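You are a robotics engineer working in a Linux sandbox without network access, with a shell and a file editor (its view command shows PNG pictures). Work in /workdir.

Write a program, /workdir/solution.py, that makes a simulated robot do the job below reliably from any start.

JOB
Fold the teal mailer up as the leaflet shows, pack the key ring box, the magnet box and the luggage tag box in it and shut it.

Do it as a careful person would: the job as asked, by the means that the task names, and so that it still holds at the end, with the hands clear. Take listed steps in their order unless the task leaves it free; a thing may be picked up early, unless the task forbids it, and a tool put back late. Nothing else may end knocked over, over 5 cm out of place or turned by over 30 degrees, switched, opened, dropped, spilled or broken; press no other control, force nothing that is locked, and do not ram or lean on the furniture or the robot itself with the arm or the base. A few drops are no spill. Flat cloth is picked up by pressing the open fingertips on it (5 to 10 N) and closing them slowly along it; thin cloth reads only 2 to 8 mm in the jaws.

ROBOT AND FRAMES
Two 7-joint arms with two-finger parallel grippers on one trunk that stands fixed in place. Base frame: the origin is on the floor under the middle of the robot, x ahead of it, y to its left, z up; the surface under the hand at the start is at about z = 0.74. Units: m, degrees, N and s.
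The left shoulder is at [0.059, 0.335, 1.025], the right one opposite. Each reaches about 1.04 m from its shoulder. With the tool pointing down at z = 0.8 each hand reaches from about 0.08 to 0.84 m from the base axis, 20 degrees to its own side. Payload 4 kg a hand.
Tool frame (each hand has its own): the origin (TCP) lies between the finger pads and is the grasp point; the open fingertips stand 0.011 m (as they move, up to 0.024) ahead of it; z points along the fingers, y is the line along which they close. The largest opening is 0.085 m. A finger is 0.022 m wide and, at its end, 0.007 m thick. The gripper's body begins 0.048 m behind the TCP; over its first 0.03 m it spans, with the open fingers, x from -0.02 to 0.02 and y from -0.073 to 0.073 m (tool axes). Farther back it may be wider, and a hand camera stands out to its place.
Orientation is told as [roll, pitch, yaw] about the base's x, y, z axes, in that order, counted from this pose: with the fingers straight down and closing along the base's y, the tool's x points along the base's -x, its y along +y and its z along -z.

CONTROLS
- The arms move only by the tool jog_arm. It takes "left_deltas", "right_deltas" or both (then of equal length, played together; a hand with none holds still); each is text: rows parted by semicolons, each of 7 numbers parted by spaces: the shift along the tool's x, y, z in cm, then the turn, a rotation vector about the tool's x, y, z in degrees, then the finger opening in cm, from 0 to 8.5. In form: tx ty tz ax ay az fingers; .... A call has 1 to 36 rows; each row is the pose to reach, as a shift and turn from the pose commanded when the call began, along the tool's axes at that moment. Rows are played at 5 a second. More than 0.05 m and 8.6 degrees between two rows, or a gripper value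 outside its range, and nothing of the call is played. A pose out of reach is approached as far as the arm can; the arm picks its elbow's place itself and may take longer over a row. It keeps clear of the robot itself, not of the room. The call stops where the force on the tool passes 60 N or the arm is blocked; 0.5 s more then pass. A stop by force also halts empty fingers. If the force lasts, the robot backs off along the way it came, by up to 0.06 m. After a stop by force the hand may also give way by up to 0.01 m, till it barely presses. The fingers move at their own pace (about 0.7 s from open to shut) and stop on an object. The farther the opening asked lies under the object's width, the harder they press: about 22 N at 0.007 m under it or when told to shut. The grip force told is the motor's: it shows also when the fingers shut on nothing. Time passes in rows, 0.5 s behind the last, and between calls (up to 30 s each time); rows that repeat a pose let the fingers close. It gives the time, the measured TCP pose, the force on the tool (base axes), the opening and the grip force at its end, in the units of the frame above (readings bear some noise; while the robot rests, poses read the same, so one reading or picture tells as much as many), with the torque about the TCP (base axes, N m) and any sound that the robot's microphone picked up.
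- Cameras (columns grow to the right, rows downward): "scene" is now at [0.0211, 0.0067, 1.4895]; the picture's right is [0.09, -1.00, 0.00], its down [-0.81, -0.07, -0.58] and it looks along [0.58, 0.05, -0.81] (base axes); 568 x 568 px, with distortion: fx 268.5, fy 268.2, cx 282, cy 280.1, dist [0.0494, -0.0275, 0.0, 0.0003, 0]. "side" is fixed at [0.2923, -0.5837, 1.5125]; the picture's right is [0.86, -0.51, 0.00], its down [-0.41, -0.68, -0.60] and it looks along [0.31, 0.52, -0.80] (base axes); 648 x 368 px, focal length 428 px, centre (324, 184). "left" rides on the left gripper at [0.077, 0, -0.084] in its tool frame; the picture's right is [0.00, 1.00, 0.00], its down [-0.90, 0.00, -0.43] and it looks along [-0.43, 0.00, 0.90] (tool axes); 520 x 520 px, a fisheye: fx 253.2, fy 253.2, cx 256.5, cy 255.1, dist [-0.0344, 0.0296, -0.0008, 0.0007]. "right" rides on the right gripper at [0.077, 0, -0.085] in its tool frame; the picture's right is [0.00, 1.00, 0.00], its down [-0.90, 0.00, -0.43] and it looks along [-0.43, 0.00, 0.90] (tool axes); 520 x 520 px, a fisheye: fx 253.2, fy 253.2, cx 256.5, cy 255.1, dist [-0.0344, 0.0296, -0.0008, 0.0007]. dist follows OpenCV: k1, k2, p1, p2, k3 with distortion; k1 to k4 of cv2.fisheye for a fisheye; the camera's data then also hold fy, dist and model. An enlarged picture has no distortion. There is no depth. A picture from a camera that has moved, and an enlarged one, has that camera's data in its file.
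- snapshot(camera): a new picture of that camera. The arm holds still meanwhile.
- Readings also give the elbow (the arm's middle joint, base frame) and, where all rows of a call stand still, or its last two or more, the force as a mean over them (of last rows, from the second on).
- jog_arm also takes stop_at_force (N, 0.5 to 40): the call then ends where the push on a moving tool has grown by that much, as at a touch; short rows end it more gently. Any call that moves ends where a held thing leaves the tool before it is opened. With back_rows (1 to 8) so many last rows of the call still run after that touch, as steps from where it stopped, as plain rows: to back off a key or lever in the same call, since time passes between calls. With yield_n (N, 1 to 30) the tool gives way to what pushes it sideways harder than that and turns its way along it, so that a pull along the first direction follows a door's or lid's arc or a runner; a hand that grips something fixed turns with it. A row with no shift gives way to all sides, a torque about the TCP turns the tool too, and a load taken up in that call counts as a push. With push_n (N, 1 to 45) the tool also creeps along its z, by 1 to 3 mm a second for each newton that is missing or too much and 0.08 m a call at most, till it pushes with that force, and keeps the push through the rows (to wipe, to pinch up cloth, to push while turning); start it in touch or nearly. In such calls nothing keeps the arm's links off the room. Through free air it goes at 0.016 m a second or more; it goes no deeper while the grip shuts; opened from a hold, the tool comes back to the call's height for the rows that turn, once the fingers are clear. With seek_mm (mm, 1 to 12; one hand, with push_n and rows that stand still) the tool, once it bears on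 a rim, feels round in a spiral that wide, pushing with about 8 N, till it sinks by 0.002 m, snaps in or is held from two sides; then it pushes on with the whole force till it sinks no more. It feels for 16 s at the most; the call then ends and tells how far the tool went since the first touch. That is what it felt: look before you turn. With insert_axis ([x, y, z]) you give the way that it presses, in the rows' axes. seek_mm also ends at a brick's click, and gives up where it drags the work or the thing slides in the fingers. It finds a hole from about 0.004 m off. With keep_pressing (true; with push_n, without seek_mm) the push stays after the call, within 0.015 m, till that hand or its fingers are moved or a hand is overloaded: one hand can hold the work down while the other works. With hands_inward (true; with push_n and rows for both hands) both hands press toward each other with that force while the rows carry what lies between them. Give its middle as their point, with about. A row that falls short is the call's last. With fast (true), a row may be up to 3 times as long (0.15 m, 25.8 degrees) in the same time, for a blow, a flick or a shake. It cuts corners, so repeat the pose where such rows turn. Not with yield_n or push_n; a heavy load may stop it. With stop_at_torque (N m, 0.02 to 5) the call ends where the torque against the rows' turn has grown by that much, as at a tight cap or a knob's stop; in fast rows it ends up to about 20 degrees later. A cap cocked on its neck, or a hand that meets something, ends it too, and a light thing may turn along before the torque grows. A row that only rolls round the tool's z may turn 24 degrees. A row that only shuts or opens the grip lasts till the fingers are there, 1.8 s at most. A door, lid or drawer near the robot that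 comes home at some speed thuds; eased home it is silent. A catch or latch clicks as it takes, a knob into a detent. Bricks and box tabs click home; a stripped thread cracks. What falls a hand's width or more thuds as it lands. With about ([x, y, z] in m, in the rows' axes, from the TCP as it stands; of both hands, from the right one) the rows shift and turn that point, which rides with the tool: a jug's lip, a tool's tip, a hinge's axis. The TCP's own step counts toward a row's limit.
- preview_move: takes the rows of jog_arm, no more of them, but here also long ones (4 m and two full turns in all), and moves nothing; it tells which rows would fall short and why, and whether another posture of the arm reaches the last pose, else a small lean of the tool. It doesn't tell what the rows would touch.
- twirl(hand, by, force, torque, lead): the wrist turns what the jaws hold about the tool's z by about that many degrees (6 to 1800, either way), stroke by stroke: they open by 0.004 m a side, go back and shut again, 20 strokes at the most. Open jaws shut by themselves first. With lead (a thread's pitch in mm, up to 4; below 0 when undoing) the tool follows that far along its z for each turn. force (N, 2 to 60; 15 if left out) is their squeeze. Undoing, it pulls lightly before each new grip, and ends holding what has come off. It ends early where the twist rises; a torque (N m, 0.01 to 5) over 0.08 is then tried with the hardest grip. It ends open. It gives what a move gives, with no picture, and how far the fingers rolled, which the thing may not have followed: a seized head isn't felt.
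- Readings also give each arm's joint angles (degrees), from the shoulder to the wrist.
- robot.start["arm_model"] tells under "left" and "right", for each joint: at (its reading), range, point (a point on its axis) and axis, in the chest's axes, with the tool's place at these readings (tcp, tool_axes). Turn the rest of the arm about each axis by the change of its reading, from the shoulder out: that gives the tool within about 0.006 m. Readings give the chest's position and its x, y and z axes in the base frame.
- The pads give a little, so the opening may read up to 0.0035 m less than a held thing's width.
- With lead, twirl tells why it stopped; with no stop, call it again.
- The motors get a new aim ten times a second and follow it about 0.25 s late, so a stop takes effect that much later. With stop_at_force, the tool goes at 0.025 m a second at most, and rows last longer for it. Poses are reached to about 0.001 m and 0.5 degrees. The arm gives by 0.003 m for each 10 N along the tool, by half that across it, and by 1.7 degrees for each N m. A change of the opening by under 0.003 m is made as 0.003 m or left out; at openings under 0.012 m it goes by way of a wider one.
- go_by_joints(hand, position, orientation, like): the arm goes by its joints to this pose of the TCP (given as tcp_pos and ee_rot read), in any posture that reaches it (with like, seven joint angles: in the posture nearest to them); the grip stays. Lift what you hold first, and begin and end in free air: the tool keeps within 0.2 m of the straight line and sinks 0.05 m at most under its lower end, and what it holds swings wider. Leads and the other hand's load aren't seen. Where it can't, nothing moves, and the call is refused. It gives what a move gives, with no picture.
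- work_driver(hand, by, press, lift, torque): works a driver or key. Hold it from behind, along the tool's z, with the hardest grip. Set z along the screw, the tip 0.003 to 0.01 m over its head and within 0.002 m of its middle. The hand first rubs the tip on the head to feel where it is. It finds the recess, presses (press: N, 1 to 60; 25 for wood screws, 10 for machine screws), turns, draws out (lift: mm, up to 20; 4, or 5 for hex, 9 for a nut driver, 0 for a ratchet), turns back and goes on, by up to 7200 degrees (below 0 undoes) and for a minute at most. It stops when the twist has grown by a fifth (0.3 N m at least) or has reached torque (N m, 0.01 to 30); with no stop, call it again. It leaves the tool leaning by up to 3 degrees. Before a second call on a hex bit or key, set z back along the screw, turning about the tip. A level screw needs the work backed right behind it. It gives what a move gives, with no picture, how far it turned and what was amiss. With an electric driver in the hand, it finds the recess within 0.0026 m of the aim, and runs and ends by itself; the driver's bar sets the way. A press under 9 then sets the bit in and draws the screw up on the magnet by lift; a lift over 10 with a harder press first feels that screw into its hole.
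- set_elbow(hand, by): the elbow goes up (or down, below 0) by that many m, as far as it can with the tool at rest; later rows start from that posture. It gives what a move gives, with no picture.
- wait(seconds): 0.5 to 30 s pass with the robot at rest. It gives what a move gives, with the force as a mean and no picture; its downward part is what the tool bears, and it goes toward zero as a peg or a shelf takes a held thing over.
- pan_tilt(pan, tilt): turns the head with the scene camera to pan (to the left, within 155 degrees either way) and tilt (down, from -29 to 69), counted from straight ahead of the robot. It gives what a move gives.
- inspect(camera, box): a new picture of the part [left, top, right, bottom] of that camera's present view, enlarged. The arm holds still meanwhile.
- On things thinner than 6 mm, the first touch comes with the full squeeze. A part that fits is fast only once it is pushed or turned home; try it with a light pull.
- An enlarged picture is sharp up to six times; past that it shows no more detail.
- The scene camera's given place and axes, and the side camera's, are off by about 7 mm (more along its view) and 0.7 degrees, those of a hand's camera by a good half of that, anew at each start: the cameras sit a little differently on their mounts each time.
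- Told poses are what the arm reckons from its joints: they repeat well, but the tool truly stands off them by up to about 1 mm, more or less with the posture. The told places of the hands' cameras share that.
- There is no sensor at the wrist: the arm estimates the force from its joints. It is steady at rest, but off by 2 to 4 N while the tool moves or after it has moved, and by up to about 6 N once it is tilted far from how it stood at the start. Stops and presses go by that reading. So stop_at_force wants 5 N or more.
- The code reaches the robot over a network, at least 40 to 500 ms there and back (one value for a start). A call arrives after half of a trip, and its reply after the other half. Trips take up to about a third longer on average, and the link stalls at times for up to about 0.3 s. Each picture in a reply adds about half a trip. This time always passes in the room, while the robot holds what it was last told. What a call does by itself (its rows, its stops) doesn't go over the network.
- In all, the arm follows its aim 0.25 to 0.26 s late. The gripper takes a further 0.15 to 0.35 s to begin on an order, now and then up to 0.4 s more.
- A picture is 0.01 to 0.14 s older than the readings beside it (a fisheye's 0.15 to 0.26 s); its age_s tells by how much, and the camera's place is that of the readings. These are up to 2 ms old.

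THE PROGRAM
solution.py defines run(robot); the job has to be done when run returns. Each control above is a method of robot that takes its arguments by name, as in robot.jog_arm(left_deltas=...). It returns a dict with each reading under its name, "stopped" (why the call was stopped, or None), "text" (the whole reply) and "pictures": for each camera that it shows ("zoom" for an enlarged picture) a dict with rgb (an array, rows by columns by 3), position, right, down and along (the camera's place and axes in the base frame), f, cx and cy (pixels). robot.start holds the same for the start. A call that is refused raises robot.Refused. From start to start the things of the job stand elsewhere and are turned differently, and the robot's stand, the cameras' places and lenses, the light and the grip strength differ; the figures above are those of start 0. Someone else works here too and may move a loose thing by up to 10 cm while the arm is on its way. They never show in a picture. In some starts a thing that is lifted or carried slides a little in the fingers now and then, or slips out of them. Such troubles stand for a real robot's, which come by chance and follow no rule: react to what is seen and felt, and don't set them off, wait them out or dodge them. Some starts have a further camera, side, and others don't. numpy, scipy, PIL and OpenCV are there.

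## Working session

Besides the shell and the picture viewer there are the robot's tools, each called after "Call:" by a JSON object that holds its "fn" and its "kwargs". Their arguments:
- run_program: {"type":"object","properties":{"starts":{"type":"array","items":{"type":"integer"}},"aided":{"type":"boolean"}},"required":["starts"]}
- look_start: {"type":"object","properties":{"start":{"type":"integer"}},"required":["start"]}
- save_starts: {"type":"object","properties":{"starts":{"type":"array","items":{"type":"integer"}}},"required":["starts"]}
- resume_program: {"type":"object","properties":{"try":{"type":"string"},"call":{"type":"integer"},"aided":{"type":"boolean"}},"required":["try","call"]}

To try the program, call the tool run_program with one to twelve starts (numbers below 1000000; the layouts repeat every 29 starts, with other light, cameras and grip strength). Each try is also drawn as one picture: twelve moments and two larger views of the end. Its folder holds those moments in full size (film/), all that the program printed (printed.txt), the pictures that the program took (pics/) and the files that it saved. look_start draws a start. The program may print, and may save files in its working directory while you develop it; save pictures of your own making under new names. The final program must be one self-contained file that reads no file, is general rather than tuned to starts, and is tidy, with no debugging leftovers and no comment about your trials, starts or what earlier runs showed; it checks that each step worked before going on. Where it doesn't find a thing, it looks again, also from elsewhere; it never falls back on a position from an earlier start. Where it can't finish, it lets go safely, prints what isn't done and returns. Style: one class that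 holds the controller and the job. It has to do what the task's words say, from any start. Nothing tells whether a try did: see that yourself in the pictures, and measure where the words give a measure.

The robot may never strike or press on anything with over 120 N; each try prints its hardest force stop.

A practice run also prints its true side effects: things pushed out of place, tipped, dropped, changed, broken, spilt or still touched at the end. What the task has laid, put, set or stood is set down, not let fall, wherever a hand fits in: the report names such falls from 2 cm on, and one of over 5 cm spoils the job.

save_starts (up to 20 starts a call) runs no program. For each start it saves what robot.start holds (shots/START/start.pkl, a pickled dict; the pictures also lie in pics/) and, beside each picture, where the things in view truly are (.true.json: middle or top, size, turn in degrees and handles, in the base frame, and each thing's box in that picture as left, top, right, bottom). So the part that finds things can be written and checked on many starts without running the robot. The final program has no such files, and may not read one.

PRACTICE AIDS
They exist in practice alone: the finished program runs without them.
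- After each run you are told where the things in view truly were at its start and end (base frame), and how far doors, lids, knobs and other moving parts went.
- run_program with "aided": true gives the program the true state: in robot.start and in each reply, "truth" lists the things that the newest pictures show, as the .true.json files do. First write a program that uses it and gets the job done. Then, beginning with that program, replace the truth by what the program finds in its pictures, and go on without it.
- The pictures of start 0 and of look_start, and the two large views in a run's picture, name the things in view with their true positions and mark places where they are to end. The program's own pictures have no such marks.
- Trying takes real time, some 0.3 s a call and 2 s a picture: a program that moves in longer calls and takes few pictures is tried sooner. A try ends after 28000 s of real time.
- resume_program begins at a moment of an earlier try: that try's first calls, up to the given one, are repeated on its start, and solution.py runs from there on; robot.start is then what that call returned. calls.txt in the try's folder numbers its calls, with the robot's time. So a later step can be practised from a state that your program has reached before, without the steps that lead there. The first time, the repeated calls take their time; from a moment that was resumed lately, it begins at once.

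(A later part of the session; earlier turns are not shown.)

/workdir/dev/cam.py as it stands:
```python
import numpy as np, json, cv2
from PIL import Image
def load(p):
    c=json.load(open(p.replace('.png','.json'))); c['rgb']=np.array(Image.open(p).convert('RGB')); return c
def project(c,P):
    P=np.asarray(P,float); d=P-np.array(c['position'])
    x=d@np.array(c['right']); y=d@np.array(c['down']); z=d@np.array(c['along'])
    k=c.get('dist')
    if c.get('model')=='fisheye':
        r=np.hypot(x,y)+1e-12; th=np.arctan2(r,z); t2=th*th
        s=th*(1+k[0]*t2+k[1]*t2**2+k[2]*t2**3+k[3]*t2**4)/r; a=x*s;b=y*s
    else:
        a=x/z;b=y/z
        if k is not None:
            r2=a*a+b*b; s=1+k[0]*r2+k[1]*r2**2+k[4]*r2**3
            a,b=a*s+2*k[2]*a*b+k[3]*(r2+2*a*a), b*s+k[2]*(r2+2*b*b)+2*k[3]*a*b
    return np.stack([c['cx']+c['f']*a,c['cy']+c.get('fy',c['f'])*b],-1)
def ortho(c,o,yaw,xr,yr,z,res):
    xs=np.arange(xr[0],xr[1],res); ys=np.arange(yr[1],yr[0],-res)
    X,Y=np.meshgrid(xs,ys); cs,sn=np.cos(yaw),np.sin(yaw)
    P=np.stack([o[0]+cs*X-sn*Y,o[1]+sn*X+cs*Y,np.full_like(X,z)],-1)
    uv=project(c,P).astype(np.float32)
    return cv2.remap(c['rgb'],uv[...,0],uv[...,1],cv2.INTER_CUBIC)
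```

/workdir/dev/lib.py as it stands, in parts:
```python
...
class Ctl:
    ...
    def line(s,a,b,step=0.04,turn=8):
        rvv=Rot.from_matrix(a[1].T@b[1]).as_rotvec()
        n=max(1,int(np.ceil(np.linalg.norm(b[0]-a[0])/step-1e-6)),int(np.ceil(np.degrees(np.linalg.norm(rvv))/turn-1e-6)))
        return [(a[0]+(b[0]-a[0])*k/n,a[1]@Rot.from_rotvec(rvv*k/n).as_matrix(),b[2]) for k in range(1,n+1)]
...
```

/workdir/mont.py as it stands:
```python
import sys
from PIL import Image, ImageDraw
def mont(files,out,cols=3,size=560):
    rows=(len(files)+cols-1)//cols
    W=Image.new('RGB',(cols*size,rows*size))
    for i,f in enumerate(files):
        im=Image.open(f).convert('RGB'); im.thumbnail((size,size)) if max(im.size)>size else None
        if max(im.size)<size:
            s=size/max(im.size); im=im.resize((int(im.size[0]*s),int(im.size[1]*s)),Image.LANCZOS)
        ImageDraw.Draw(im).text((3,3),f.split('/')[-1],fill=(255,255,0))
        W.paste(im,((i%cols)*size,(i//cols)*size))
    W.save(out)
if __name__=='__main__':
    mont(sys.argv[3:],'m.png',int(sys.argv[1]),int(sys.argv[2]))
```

```bash
cd /workdir; for i in 9 10 11 12 13 14 15; do echo "## e$i"; cat dev/e$i.py; done; ls runs; ls shots/8 shots/8/pics; python3 -c "
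import json
t=json.load(open('shots/8/pics/000_scene.true.json'))
print(type(t))
for x in (t if isinstance(t,list) else t['things']): print(json.dumps(x)[:330])
" | head -40; cat last.sh
```

```text
## e9
def run(robot):
    c=Job(robot); c.begin()
    c.carry('right','magnet box',(0.45,-0.52),0)
    c.slide('left',(0.40,-0.12)); c.state('slid')
    c.crease(); c.overfold(); c.drag('left',(0.48,0)); c.rise('left',100); c.state('moved')
## e10
def run(robot):
    c=Job(robot); c.begin(); c.cmd['left'][2]=0.07
    c.go(left=c.sided('left',(172,0,140),90,0,0),right=c.sided('right',(170,-130,140),220,0,0))
    c.go(left=c.sided('left',(172,0,160),170,10,0))
    c.ears('right'); c.state('done')
## e11
def run(robot):
    c=Job(robot); c.begin()
    c.leave('left'); c.floorhold('right'); c.ears('left'); c.sidecrease('left'); c.roll('left')
## e12
def run(robot):
    c=Job(robot); c.begin()
    c.floorhold('left'); c.sidecrease('right'); c.roll('right')
    c.note(robot.wait(seconds=10)); c.state('end')
    c.go(right=c.sided('right',(40,-20,130),270,0,-10,30)); c.note(robot.snapshot(camera='right'))
    c.go(right=c.sided('right',(230,-40,130),230,10,0,30)); c.look(size=110)
## e13
def run(robot):
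    c=Job(robot); c.begin()
    for h in ('right','left'):
        P=lambda z:c.sided(h,(95,-6,z),270,0,-4,0)
        c.go(**{h:[P(110),P(74)]}); c.go(step=0.002,opts=dict(stop_at_force=6),**{h:P(55)}); c.state('touch',h)
        for n in (12,25,40):
            c.press(h,n,rows=8); c.state('press %d'%n,h)
        c.rise(h,50); c.go(**{h:c.sided(h,(230,-40,130),230,10,0,30)}); c.state('off',h,size=110)
## e14
def run(robot):
    c=Job(robot); c.begin(); c.dec=1; h='right'
    P=lambda z,w,x=94.8:c.sided(h,(x,-6,z),270,0,-4,w)
    c.state('start',h)
    c.go(**{h:[P(24,7)]*5}); c.state('near',h); print(c.r[h+'_opening'],c.r[h+'_finger_force'])
    for n in (20,35):
        c.press(h,n,rows=6); c.state('pressed',h); print(c.r[h+'_opening'],c.r[h+'_finger_force'])
    p=c.cmd[h]
    c.go(**{h:[(p[0]+[0,0,0.02],p[1],0.02)]}); c.state('open',h)
    c.go(**{h:[P(80,24)]}); c.free(h); c.state('out',h)
    c.go(**{h:[P(80,0)]*3+[P(73,0)]}); c.go(step=0.002,opts=dict(stop_at_force=6),**{h:P(55,0)}); c.state('touch',h)
    c.press(h,15,rows=5); c.state('press',h)
    c.rise(h,50); c.go(**{h:c.sided(h,(230,-40,130),230,10,0,30)}); c.state('off',h,size=110)
## e15
def run(robot):
    c=Job(robot); c.begin()
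    c.presstop('left'); c.go(left=c.sided('left',(200,-40,140),250,10,0,0))
    c.pack('left','key ring box',1); c.pack('left','luggage tag box',-1); c.pack('right','magnet box',0)
    c.wing('right'); c.wing('left')
002_start4
003_start4
004_start8
005_start8
006_start8
007_start8
008_start8
009_start8
010_start8
011_start8
012_start8
013_start8
014_start8
015_start8
016_start8
017_start8
018_start8
019_start8
020_start8
021_start8
022_start8
023_start8
024_start8
025_start8
026_start8
027_start8
028_start8
029_start8
030_start8
031_start8
032_start8
033_start8
034_start8
035_start8
036_start8
037_start8
038_start8
039_start8
040_start8
041_start8
shots/8:
pics
start.pkl

shots/8/pics:
000_left.json
000_left.png
000_left.true.json
000_right.json
000_right.png
000_right.true.json
000_scene.json
000_scene.png
000_scene.true.json
000_side.json
000_side.png
000_side.true.json
<class 'dict'>
{"name": "teal mailer", "centre": [0.459, 0.048, 0.741], "size": [0.196, 0.103, 0.003], "yaw": -89.0, "tilt": 0, "foot_top_z": [0.74, 0.743], "box": [232, 287, 295, 315]}
{"name": "key ring box", "centre": [0.623, 0.255, 0.748], "size": [0.05, 0.08, 0.016], "yaw": -148.0, "tilt": 0, "foot_top_z": [0.74, 0.756], "box": [194, 250, 221, 270]}
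{"name": "teal mailer inside", "top": [0.463, 0.048, 0.743], "size": [0.152, 0.076], "yaw": -89.0}
{"name": "magnet box", "centre": [0.521, -0.246, 0.748], "size": [0.055, 0.08, 0.016], "yaw": -138.0, "tilt": 0, "foot_top_z": [0.74, 0.756], "box": [338, 273, 367, 298]}
{"name": "luggage tag box", "centre": [0.626, 0.408, 0.748], "size": [0.052, 0.084, 0.016], "yaw": 128.0, "tilt": 0, "foot_top_z": [0.74, 0.756], "box": [153, 247, 178, 270]}
{"name": "teal mailer right back ear", "centre": [0.543, -0.068, 0.741], "handles": [[0.539, -0.085, 0.741]], "moves": "turns", "axis": [-1.0, -0.02, 0.0], "pivot": [0.545, -0.046, 0.741], "now": 0.0, "shut_open": [90.0, 0.0], "box": [292, 273, 307, 287]}
{"name": "teal mailer right wall top", "centre": [0.462, -0.117, 0.741], "moves": "turns", "axis": [-1.0, -0.02, 0.0], "pivot": [0.462, -0.114, 0.741], "now": -0.0, "shut_open": [90.0, 0.0], "box": [312, 288, 317, 314]}
{"name": "teal mailer right outer wall", "centre": [0.461, -0.082, 0.741], "moves": "turns", "axis": [-1.0, -0.02, 0.0], "pivot": [0.461, -0.051, 0.741], "now": -0.0, "shut_open": [90.0, 0.0], "box": [294, 287, 315, 315]}
{"name": "teal mailer right inner wall", "centre": [0.463, -0.151, 0.741], "handles": [[0.463, -0.174, 0.741]], "moves": "turns", "axis": [-1.0, -0.02, 0.0], "pivot": [0.462, -0.12, 0.741], "now": -0.0, "shut_open": [90.0, 0.0], "box": [314, 288, 336, 314]}
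{"name": "teal mailer right lid wing", "centre": [0.625, -0.059, 0.741], "handles": [[0.636, -0.082, 0.741]], "moves": "turns", "axis": [-1.0, -0.02, 0.0], "pivot": [0.623, -0.036, 0.741], "now": 0.0, "shut_open": [90.0, 0.0], "box": [289, 253, 304, 272]}
{"name": "teal mailer back wall", "centre": [0.542, 0.049, 0.741], "moves": "turns", "axis": [0.02, -1.0, 0.0], "pivot": [0.511, 0.049, 0.741], "now": -0.0, "shut_open": [90.0, 0.0], "box": [236, 272, 293, 287]}
{"name": "teal mailer right front ear", "centre": [0.38, -0.071, 0.741], "handles": [[0.384, -0.088, 0.741]], "moves": "turns", "axis": [-1.0, -0.02, 0.0], "pivot": [0.377, -0.049, 0.741], "now": -0.0, "shut_open": [90.0, 0.0], "box": [294, 316, 310, 333]}
{"name": "teal mailer lid", "centre": [0.623, 0.051, 0.741], "moves": "turns", "axis": [0.02, -1.0, 0.0], "pivot": [0.574, 0.05, 0.741], "now": -0.0, "shut_open": [90.0, 0.0], "box": [240, 251, 289, 272]}
{"name": "teal mailer front wall", "centre": [0.376, 0.046, 0.741], "moves": "turns", "axis": [-0.02, 1.0, 0.0], "pivot": [0.408, 0.047, 0.741], "now": 0.0, "shut_open": [90.0, 0.0], "box": [230, 315, 295, 334]}
{"name": "teal mailer left inner wall", "centre": [0.455, 0.247, 0.741], "handles": [[0.455, 0.27, 0.741]], "moves": "turns", "axis": [1.0, 0.02, 0.0], "pivot": [0.456, 0.216, 0.741], "now": -0.0, "shut_open": [90.0, 0.0], "box": [190, 288, 214, 314]}
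{"name": "teal mailer tuck flap", "centre": [0.701, 0.052, 0.741], "handles": [[0.721, 0.053, 0.741]], "moves": "turns", "axis": [0.02, -1.0, 0.0], "pivot": [0.673, 0.052, 0.741], "now": -0.0, "shut_open": [90.0, 0.0], "box": [243, 240, 288, 251]}
#!/bin/bash
ls -d /workdir/runs/* | tail -${1:-1} | head -1
```

```bash
cd /workdir; python3 mont.py 5 400 $(for i in 0 1 2 3 4 5 6 7 8 9 10 11 12 13 14 15 16 17 18 19; do echo shots/$i/pics/000_scene.png; done)
```

```text
(no output)
```

View /workdir/m.png

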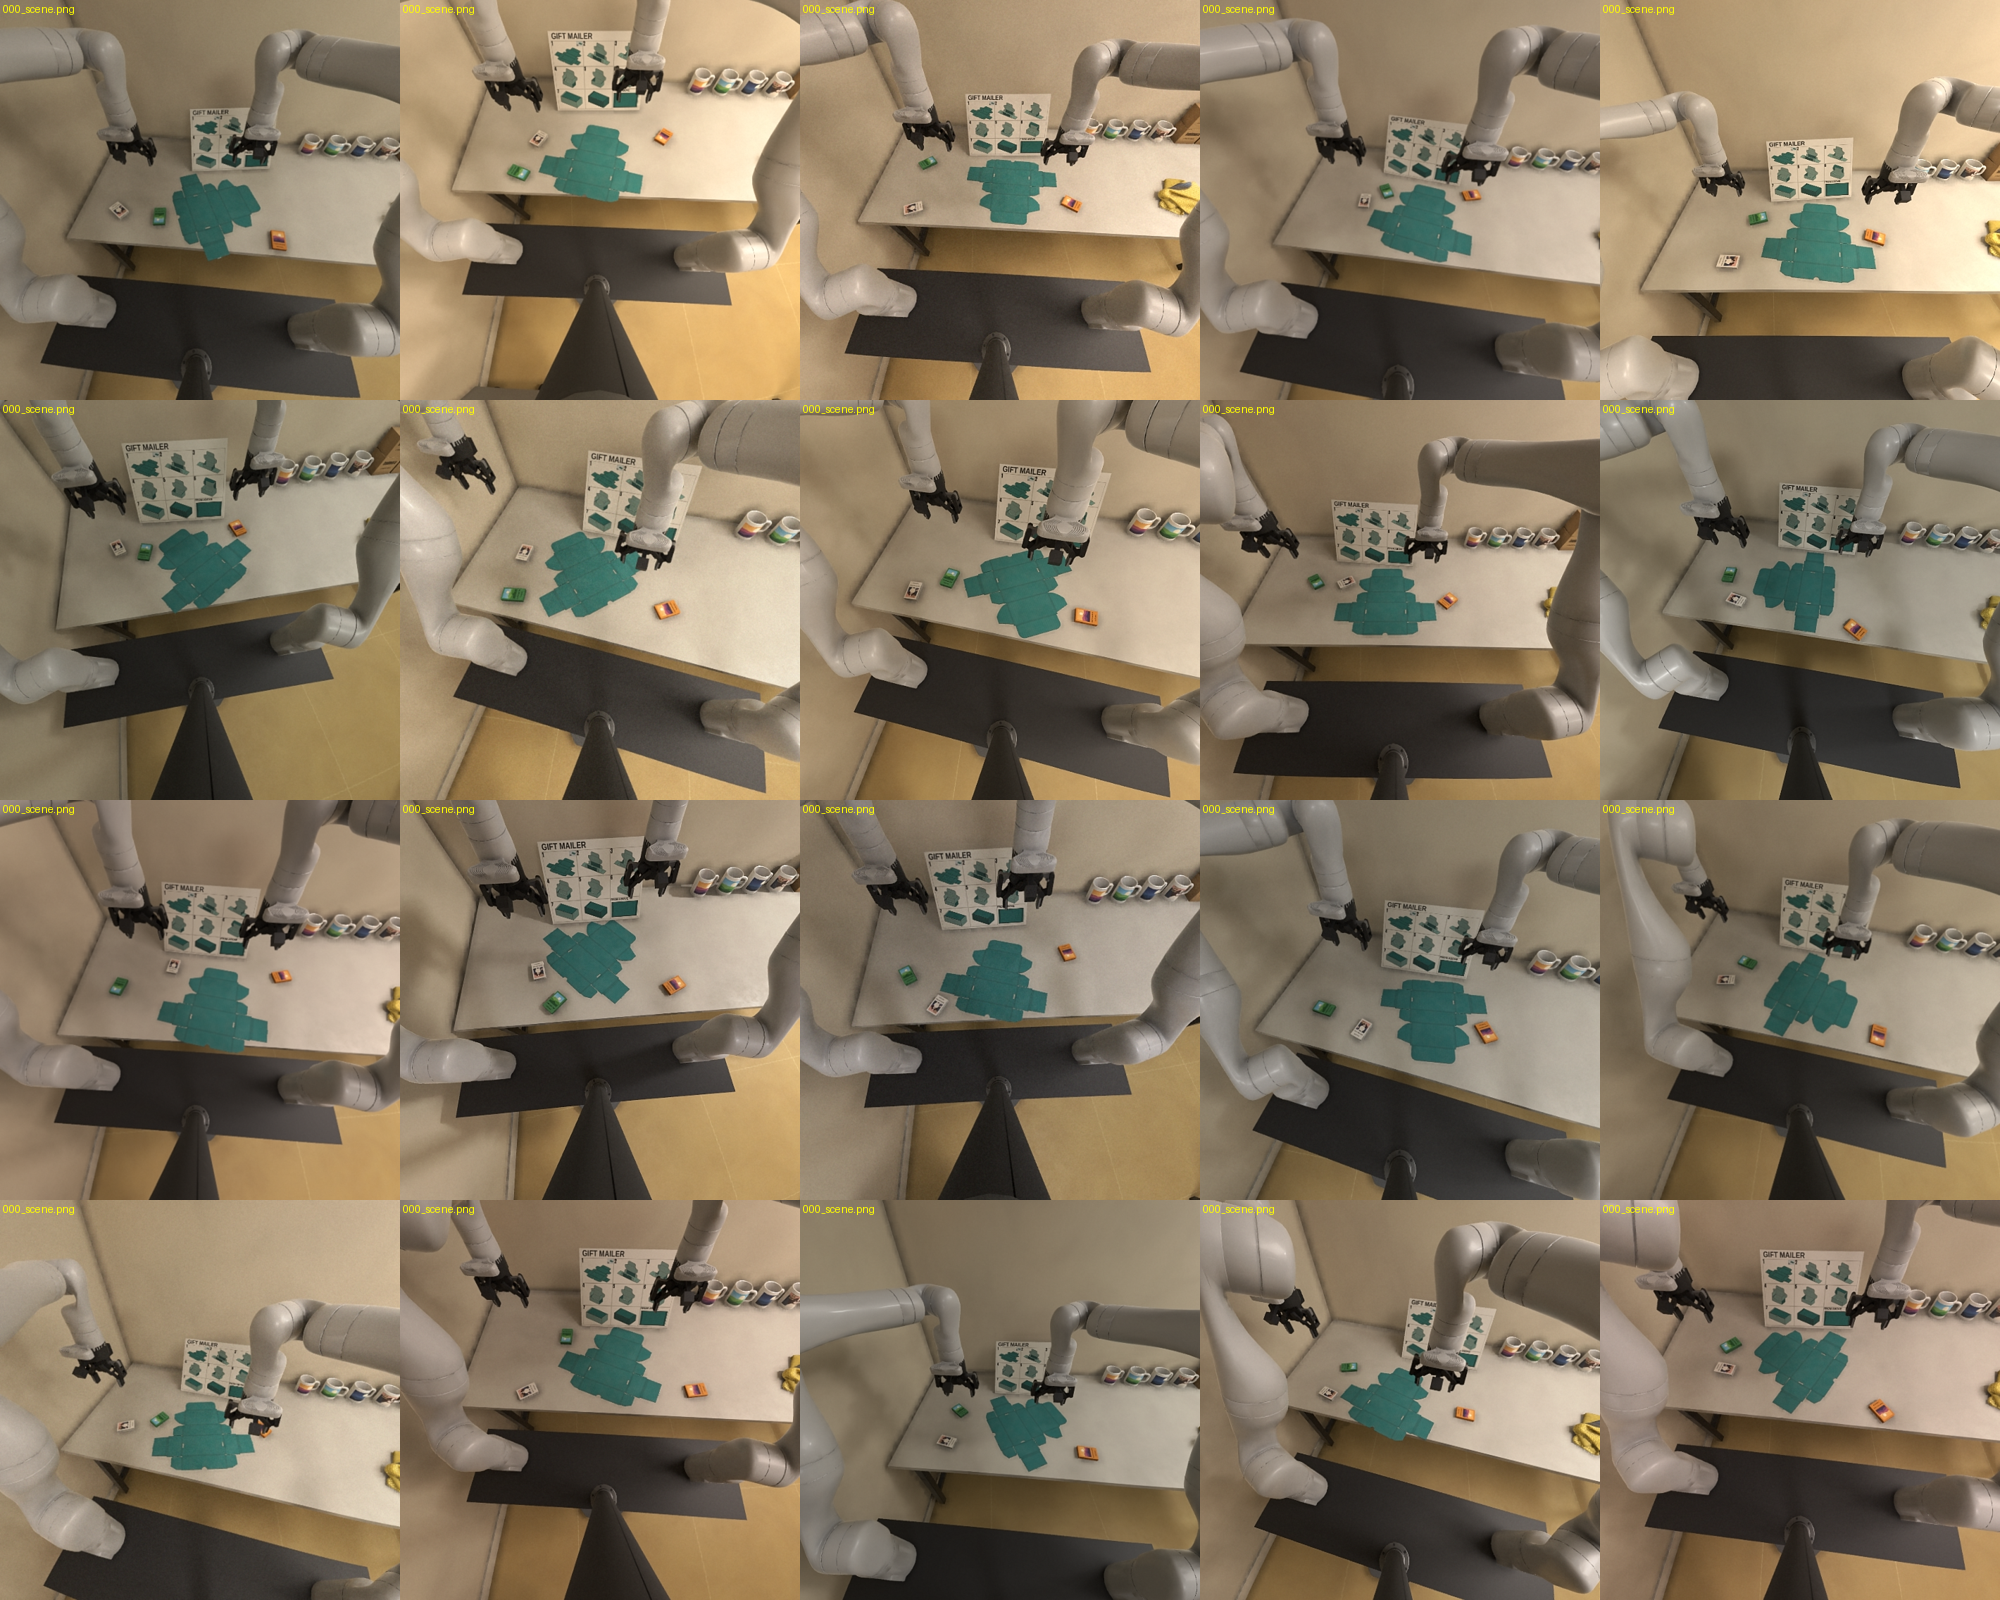

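```bash
cd /workdir; ls runs/002_start4 runs/002_start4/pics runs/003_start4/pics pics | head -80; ls runs/041_start8 runs/041_start8/pics; python3 - <<'E'
import pickle
for i in range(20):
    s=pickle.load(open(f'shots/{i}/start.pkl','rb')); c=s['pictures']['scene']
    print(i,[round(float(v),3) for v in c['position']],round(c['f']),c['rgb'].shape,s['head pan, tilt'],s['chest position'],list(s['pictures']),s['left_tcp_pos'],s['right_tcp_pos'])
print(s.keys()); print({k:v for k,v in c.items() if k!='rgb'})
E
```

```text
pics:

runs/002_start4:
calls.txt
film
film.png
pics
printed.txt
solution.py

runs/002_start4/pics:
000_left.json
000_left.png
000_right.json
000_right.png
000_scene.json
000_scene.png
000_side.json
000_side.png
001_zoom.json
001_zoom.png
002_zoom.json
002_zoom.png
003_zoom.json
003_zoom.png
004_zoom.json
004_zoom.png
005_zoom.json
005_zoom.png
006_zoom.json
006_zoom.png

runs/003_start4/pics:
000_left.json
000_left.png
000_right.json
000_right.png
000_scene.json
000_scene.png
000_side.json
000_side.png
001_zoom.json
001_zoom.png
002_zoom.json
002_zoom.png
003_zoom.json
003_zoom.png
004_zoom.json
004_zoom.png
005_zoom.json
005_zoom.png
006_zoom.json
006_zoom.png
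007_zoom.json
007_zoom.png
008_zoom.json
008_zoom.png
009_zoom.json
009_zoom.png
010_zoom.json
010_zoom.png
011_zoom.json
011_zoom.png
012_zoom.json
012_zoom.png
013_zoom.json
013_zoom.png
014_zoom.json
014_zoom.png
015_zoom.json
015_zoom.png
runs/041_start8:
calls.txt
film
film.png
pics
printed.txt
solution.py

runs/041_start8/pics:
377_zoom.json
377_zoom.png
378_scene.json
378_scene.png
380_zoom.json
380_zoom.png
382_zoom.json
382_zoom.png
384_zoom.json
384_zoom.png
386_zoom.json
386_zoom.png
0 [0.021, 0.007, 1.49] 268 (568, 568, 3) [4.9, 54.5] [0.0, 0.0001, 1.0249] ['scene', 'right', 'left', 'side'] [0.481, 0.2526, 1.0333] [0.5274, -0.1306, 1.0296]
1 [0.004, 0.002, 1.473] 261 (568, 568, 3) [2.0, 67.9] [-0.0001, 0.0002, 1.0248] ['scene', 'right', 'left', 'side'] [0.4784, 0.2572, 1.0222] [0.5345, -0.0965, 1.0225]
2 [0.019, 0.004, 1.487] 262 (568, 568, 3) [3.0, 56.6] [-0.0002, 0.0, 1.0248] ['scene', 'right', 'left', 'side'] [0.4901, 0.2345, 1.0587] [0.5066, -0.1976, 0.9989]
3 [0.024, 0.01, 1.494] 266 (568, 568, 3) [7.1, 51.3] [0.0001, 0.0001, 1.0247] ['scene', 'right', 'left', 'side'] [0.486, 0.2433, 1.0737] [0.4383, -0.1383, 1.0786]
4 [0.03, 0.001, 1.501] 282 (568, 568, 3) [0.5, 46.3] [-0.0, -0.0, 1.0248] ['scene', 'right', 'left', 'side'] [0.564, 0.2745, 0.9746] [0.4753, -0.2634, 1.0309]
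5 [0.003, -0.01, 1.473] 260 (568, 568, 3) [-9.4, 68.2] [-0.0001, 0.0001, 1.0248] ['scene', 'right', 'left', 'side'] [0.5049, 0.2017, 1.0284] [0.564, -0.2748, 0.973]
6 [0.007, 0.017, 1.477] 297 (568, 568, 3) [15.4, 64.3] [-0.0001, 0.0001, 1.0248] ['scene', 'right', 'left', 'side'] [0.5126, 0.5511, 1.0197] [0.3753, -0.0067, 0.9927]
7 [0.011, 0.015, 1.48] 298 (568, 568, 3) [12.9, 61.8] [-0.0, -0.0001, 1.0248] ['scene', 'right', 'left', 'side'] [0.5069, 0.3208, 1.0149] [0.3752, -0.032, 1.0599]
8 [0.021, 0.0, 1.489] 261 (568, 568, 3) [0.3, 55.0] [-0.0, -0.0002, 1.0249] ['scene', 'right', 'left', 'side'] [0.4955, 0.3842, 1.0455] [0.5341, -0.0991, 0.9991]
9 [0.017, 0.012, 1.485] 266 (568, 568, 3) [9.3, 57.7] [-0.0001, -0.0001, 1.0249] ['scene', 'right', 'left', 'side'] [0.4439, 0.3136, 1.0657] [0.5346, -0.0988, 0.9972]
10 [0.012, 0.005, 1.48] 259 (568, 568, 3) [4.0, 62.1] [-0.0002, 0.0, 1.0249] ['scene', 'right', 'left', 'side'] [0.4244, 0.1768, 1.0813] [0.4279, -0.1691, 1.0577]
11 [0.003, -0.005, 1.472] 267 (568, 568, 3) [-5.0, 68.8] [-0.0001, -0.0001, 1.0248] ['scene', 'right', 'left', 'side'] [0.4303, 0.163, 1.0628] [0.5079, -0.1933, 1.0364]
12 [0.003, -0.003, 1.472] 261 (568, 568, 3) [-2.4, 68.8] [0.0, -0.0001, 1.0249] ['scene', 'right', 'left', 'side'] [0.4801, 0.254, 1.0412] [0.4501, -0.091, 1.0773]
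13 [0.018, 0.02, 1.488] 281 (568, 568, 3) [14.9, 55.6] [-0.0001, -0.0001, 1.0247] ['scene', 'right', 'left', 'side'] [0.4533, 0.3004, 1.0621] [0.5332, -0.1058, 1.0033]
14 [0.011, 0.014, 1.48] 261 (568, 568, 3) [11.8, 62.1] [0.0001, -0.0, 1.0248] ['scene', 'right', 'left', 'side'] [0.5613, 0.4795, 0.9742] [0.4579, -0.043, 0.9944]
15 [0.029, 0.019, 1.503] 261 (568, 568, 3) [12.6, 45.2] [-0.0, -0.0001, 1.0248] ['scene', 'right', 'left', 'side'] [0.4373, 0.4381, 1.0825] [0.3729, -0.0471, 1.0472]
16 [0.006, 0.003, 1.474] 267 (568, 568, 3) [2.7, 66.7] [0.0001, 0.0001, 1.0249] ['scene', 'right', 'left', 'side'] [0.5297, 0.3367, 1.0151] [0.5119, -0.1836, 1.029]
17 [0.031, 0.008, 1.504] 261 (568, 568, 3) [5.2, 44.6] [-0.0, 0.0001, 1.0247] ['scene', 'right', 'left', 'side'] [0.5054, 0.1985, 1.0482] [0.5265, -0.134, 1.0058]
18 [0.018, 0.02, 1.489] 262 (568, 568, 3) [14.8, 55.0] [-0.0002, 0.0001, 1.0248] ['scene', 'right', 'left', 'side'] [0.4791, 0.4732, 1.0817] [0.376, -0.0029, 1.0719]
19 [0.011, 0.007, 1.479] 291 (568, 568, 3) [6.1, 62.4] [-0.0001, 0.0001, 1.0249] ['scene', 'right', 'left', 'side'] [0.4942, 0.3861, 1.0208] [0.5233, -0.1458, 1.0195]
dict_keys(['stopped', 'text', 't', 'left_tcp_pos', 'left_ee_rot', 'left_wrist_force', 'left_ft_torque', 'left_opening', 'left_finger_force', 'left_joint angles', 'left_elbow', 'right_tcp_pos', 'right_ee_rot', 'right_wrist_force', 'right_ft_torque', 'right_opening', 'right_finger_force', 'right_joint angles', 'right_elbow', 'chest position', 'chest axes', 'head pan, tilt', 'pictures', 'arm_model'])
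{'position': array([0.0113, 0.0072, 1.4793]), 'right': array([ 0.107 , -0.9943,  0.    ]), 'down': array([-0.8813, -0.0948, -0.4629]), 'along': array([ 0.4602,  0.0495, -0.8864]), 'f': 290.8, 'cx': 282.0, 'cy': 280.1, 'fy': 290.5, 'dist': array([ 0.0494, -0.0275,  0.    ,  0.0003,  0.    ]), 'model': 'radial', 'age_s': 0.021}
```

```bash
cd /workdir; python3 mont.py 2 800 runs/002_start4/pics/001_zoom.png runs/041_start8/pics/386_zoom.png runs/036_start8/pics/$(ls runs/036_start8/pics | grep png | tail -1) runs/028_start8/pics/$(ls runs/028_start8/pics | grep png | tail -1); for r in 026 027 028 029 034 036 040; do echo $r $(ls runs/${r}_start8/pics | grep png | tr '\n' ' '); done; cat runs/036_start8/pics/$(ls runs/036_start8/pics | grep 'zoom.json' | tail -1); ls runs/036_start8/pics | tail -4
```

```text
026 005_scene.png 013_zoom.png 022_zoom.png 024_zoom.png 029_zoom.png 030_zoom.png 036_zoom.png 047_zoom.png 055_zoom.png 066_zoom.png 074_zoom.png 075_zoom.png 079_zoom.png 082_zoom.png 085_zoom.png 088_zoom.png 090_zoom.png 093_zoom.png 094_zoom.png 098_zoom.png 100_zoom.png 103_zoom.png 105_zoom.png 108_zoom.png 109_zoom.png 112_zoom.png 114_zoom.png 119_zoom.png
027 120_zoom.png 121_scene.png 129_zoom.png 131_zoom.png 134_zoom.png 136_zoom.png 138_zoom.png 141_zoom.png 142_zoom.png 144_zoom.png 146_zoom.png 149_zoom.png 151_zoom.png 153_zoom.png 156_zoom.png
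028 158_zoom.png 159_scene.png 164_zoom.png 170_zoom.png 172_zoom.png 173_zoom.png 179_zoom.png 182_zoom.png 183_zoom.png 191_zoom.png 193_zoom.png 196_zoom.png 198_zoom.png 199_zoom.png 201_zoom.png 203_zoom.png 205_zoom.png 207_zoom.png 209_zoom.png 213_zoom.png 215_zoom.png 217_zoom.png 219_zoom.png 221_zoom.png 223_zoom.png 225_zoom.png
029 227_zoom.png 228_scene.png 232_zoom.png 242_zoom.png 244_zoom.png 245_zoom.png 247_zoom.png 249_zoom.png 253_zoom.png 255_zoom.png 257_zoom.png 259_zoom.png 261_zoom.png 264_zoom.png 266_right.png 268_zoom.png
034 258_zoom.png 259_scene.png 260_zoom.png 262_zoom.png 264_zoom.png 266_zoom.png 268_zoom.png 270_zoom.png 273_zoom.png 275_zoom.png 278_zoom.png
036 280_zoom.png 281_scene.png 286_zoom.png 291_zoom.png 300_zoom.png 305_zoom.png 314_zoom.png 318_zoom.png 324_zoom.png 325_zoom.png 332_zoom.png 334_zoom.png 336_zoom.png 337_zoom.png 344_zoom.png 346_zoom.png 348_zoom.png
040 351_zoom.png 352_scene.png 356_zoom.png 360_zoom.png 362_zoom.png 365_zoom.png 368_zoom.png 370_zoom.png 372_zoom.png 374_zoom.png 376_zoom.png
{"position": [0.0208, 0.0004, 1.4887], "right": [0.0053, -1.0, 0.0], "down": [-0.8189, -0.0043, -0.5739], "along": [0.5738, 0.0031, -0.819], "f": 876.6, "cx": 274.0, "cy": 310.7, "age_s": 0.042}346_zoom.json
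346_zoom.png
348_zoom.json
348_zoom.png
```

View /workdir/m.png

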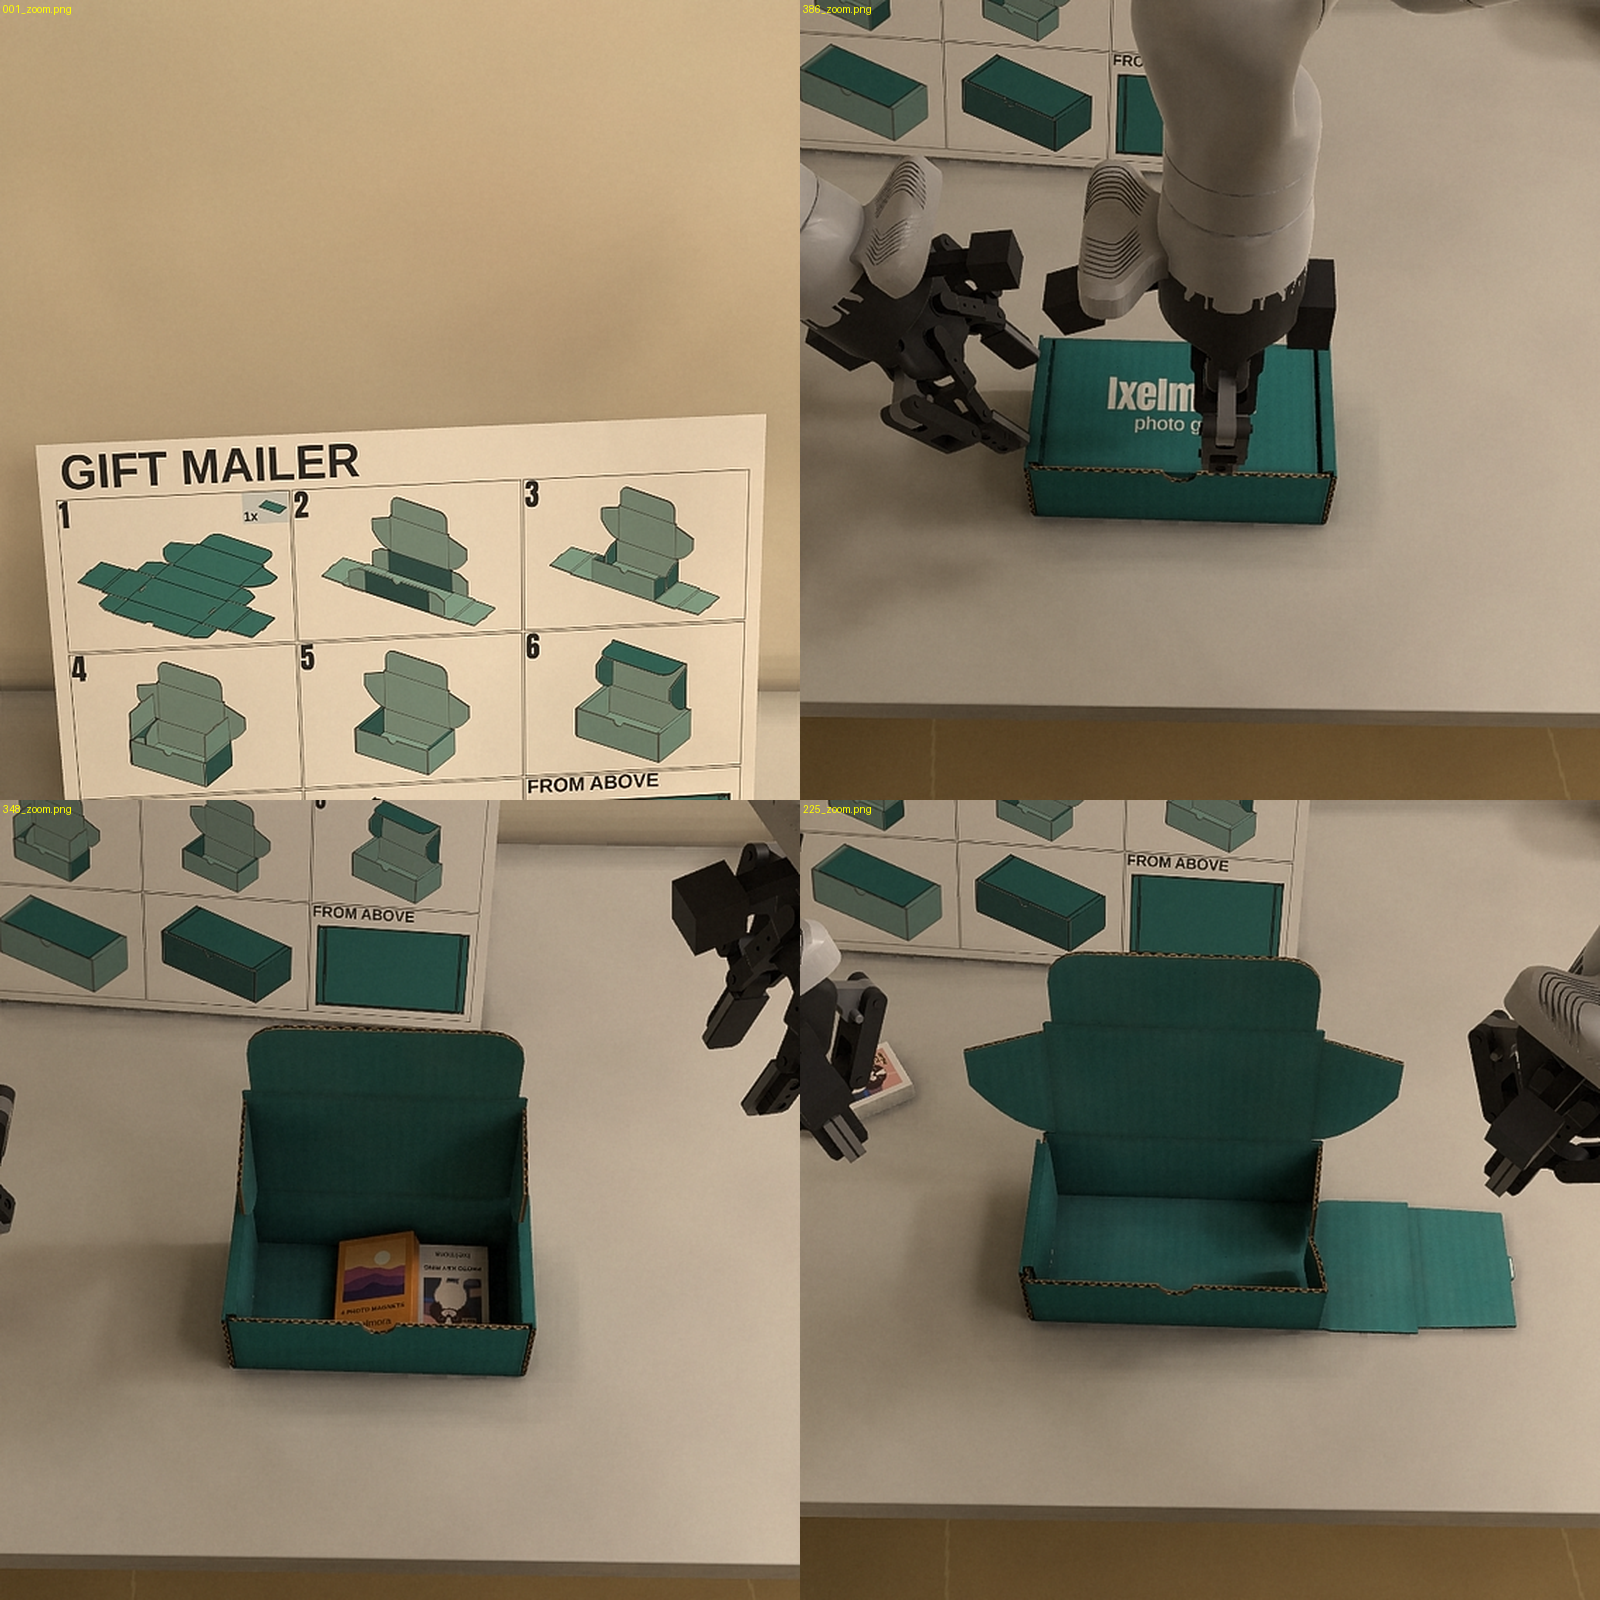

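```bash
cd /workdir; cat > dev/o1.py <<'E'
import sys; sys.path.insert(0,'dev')
from cam import *
import pickle
ims=[]
for i in map(int,sys.argv[1:]):
    c=pickle.load(open(f'shots/{i}/start.pkl','rb'))['pictures']['scene']
    im=ortho(c,(0,0),-np.pi/2,(-0.8,0.8),(0.1,1.0),0.74,0.0025).copy()
    for x in (0.2,0.4,0.6,0.8): cv2.line(im,(0,int((1-x)/0.0025)),(10,int((1-x)/0.0025)),(255,0,0)); cv2.circle(im,(320,int((1-x)/0.0025)),2,(255,0,0),-1)
    cv2.putText(im,str(i),(5,20),0,0.7,(255,255,0),2); ims.append(im)
Image.fromarray(np.vstack([np.hstack(ims[k:k+3]) for k in range(0,len(ims),3)])).save('m.png')
E
python3 dev/o1.py 0 1 2 3 5 6 7 9 10 11 13 14 15 18 19
```

```text
(no output)
```

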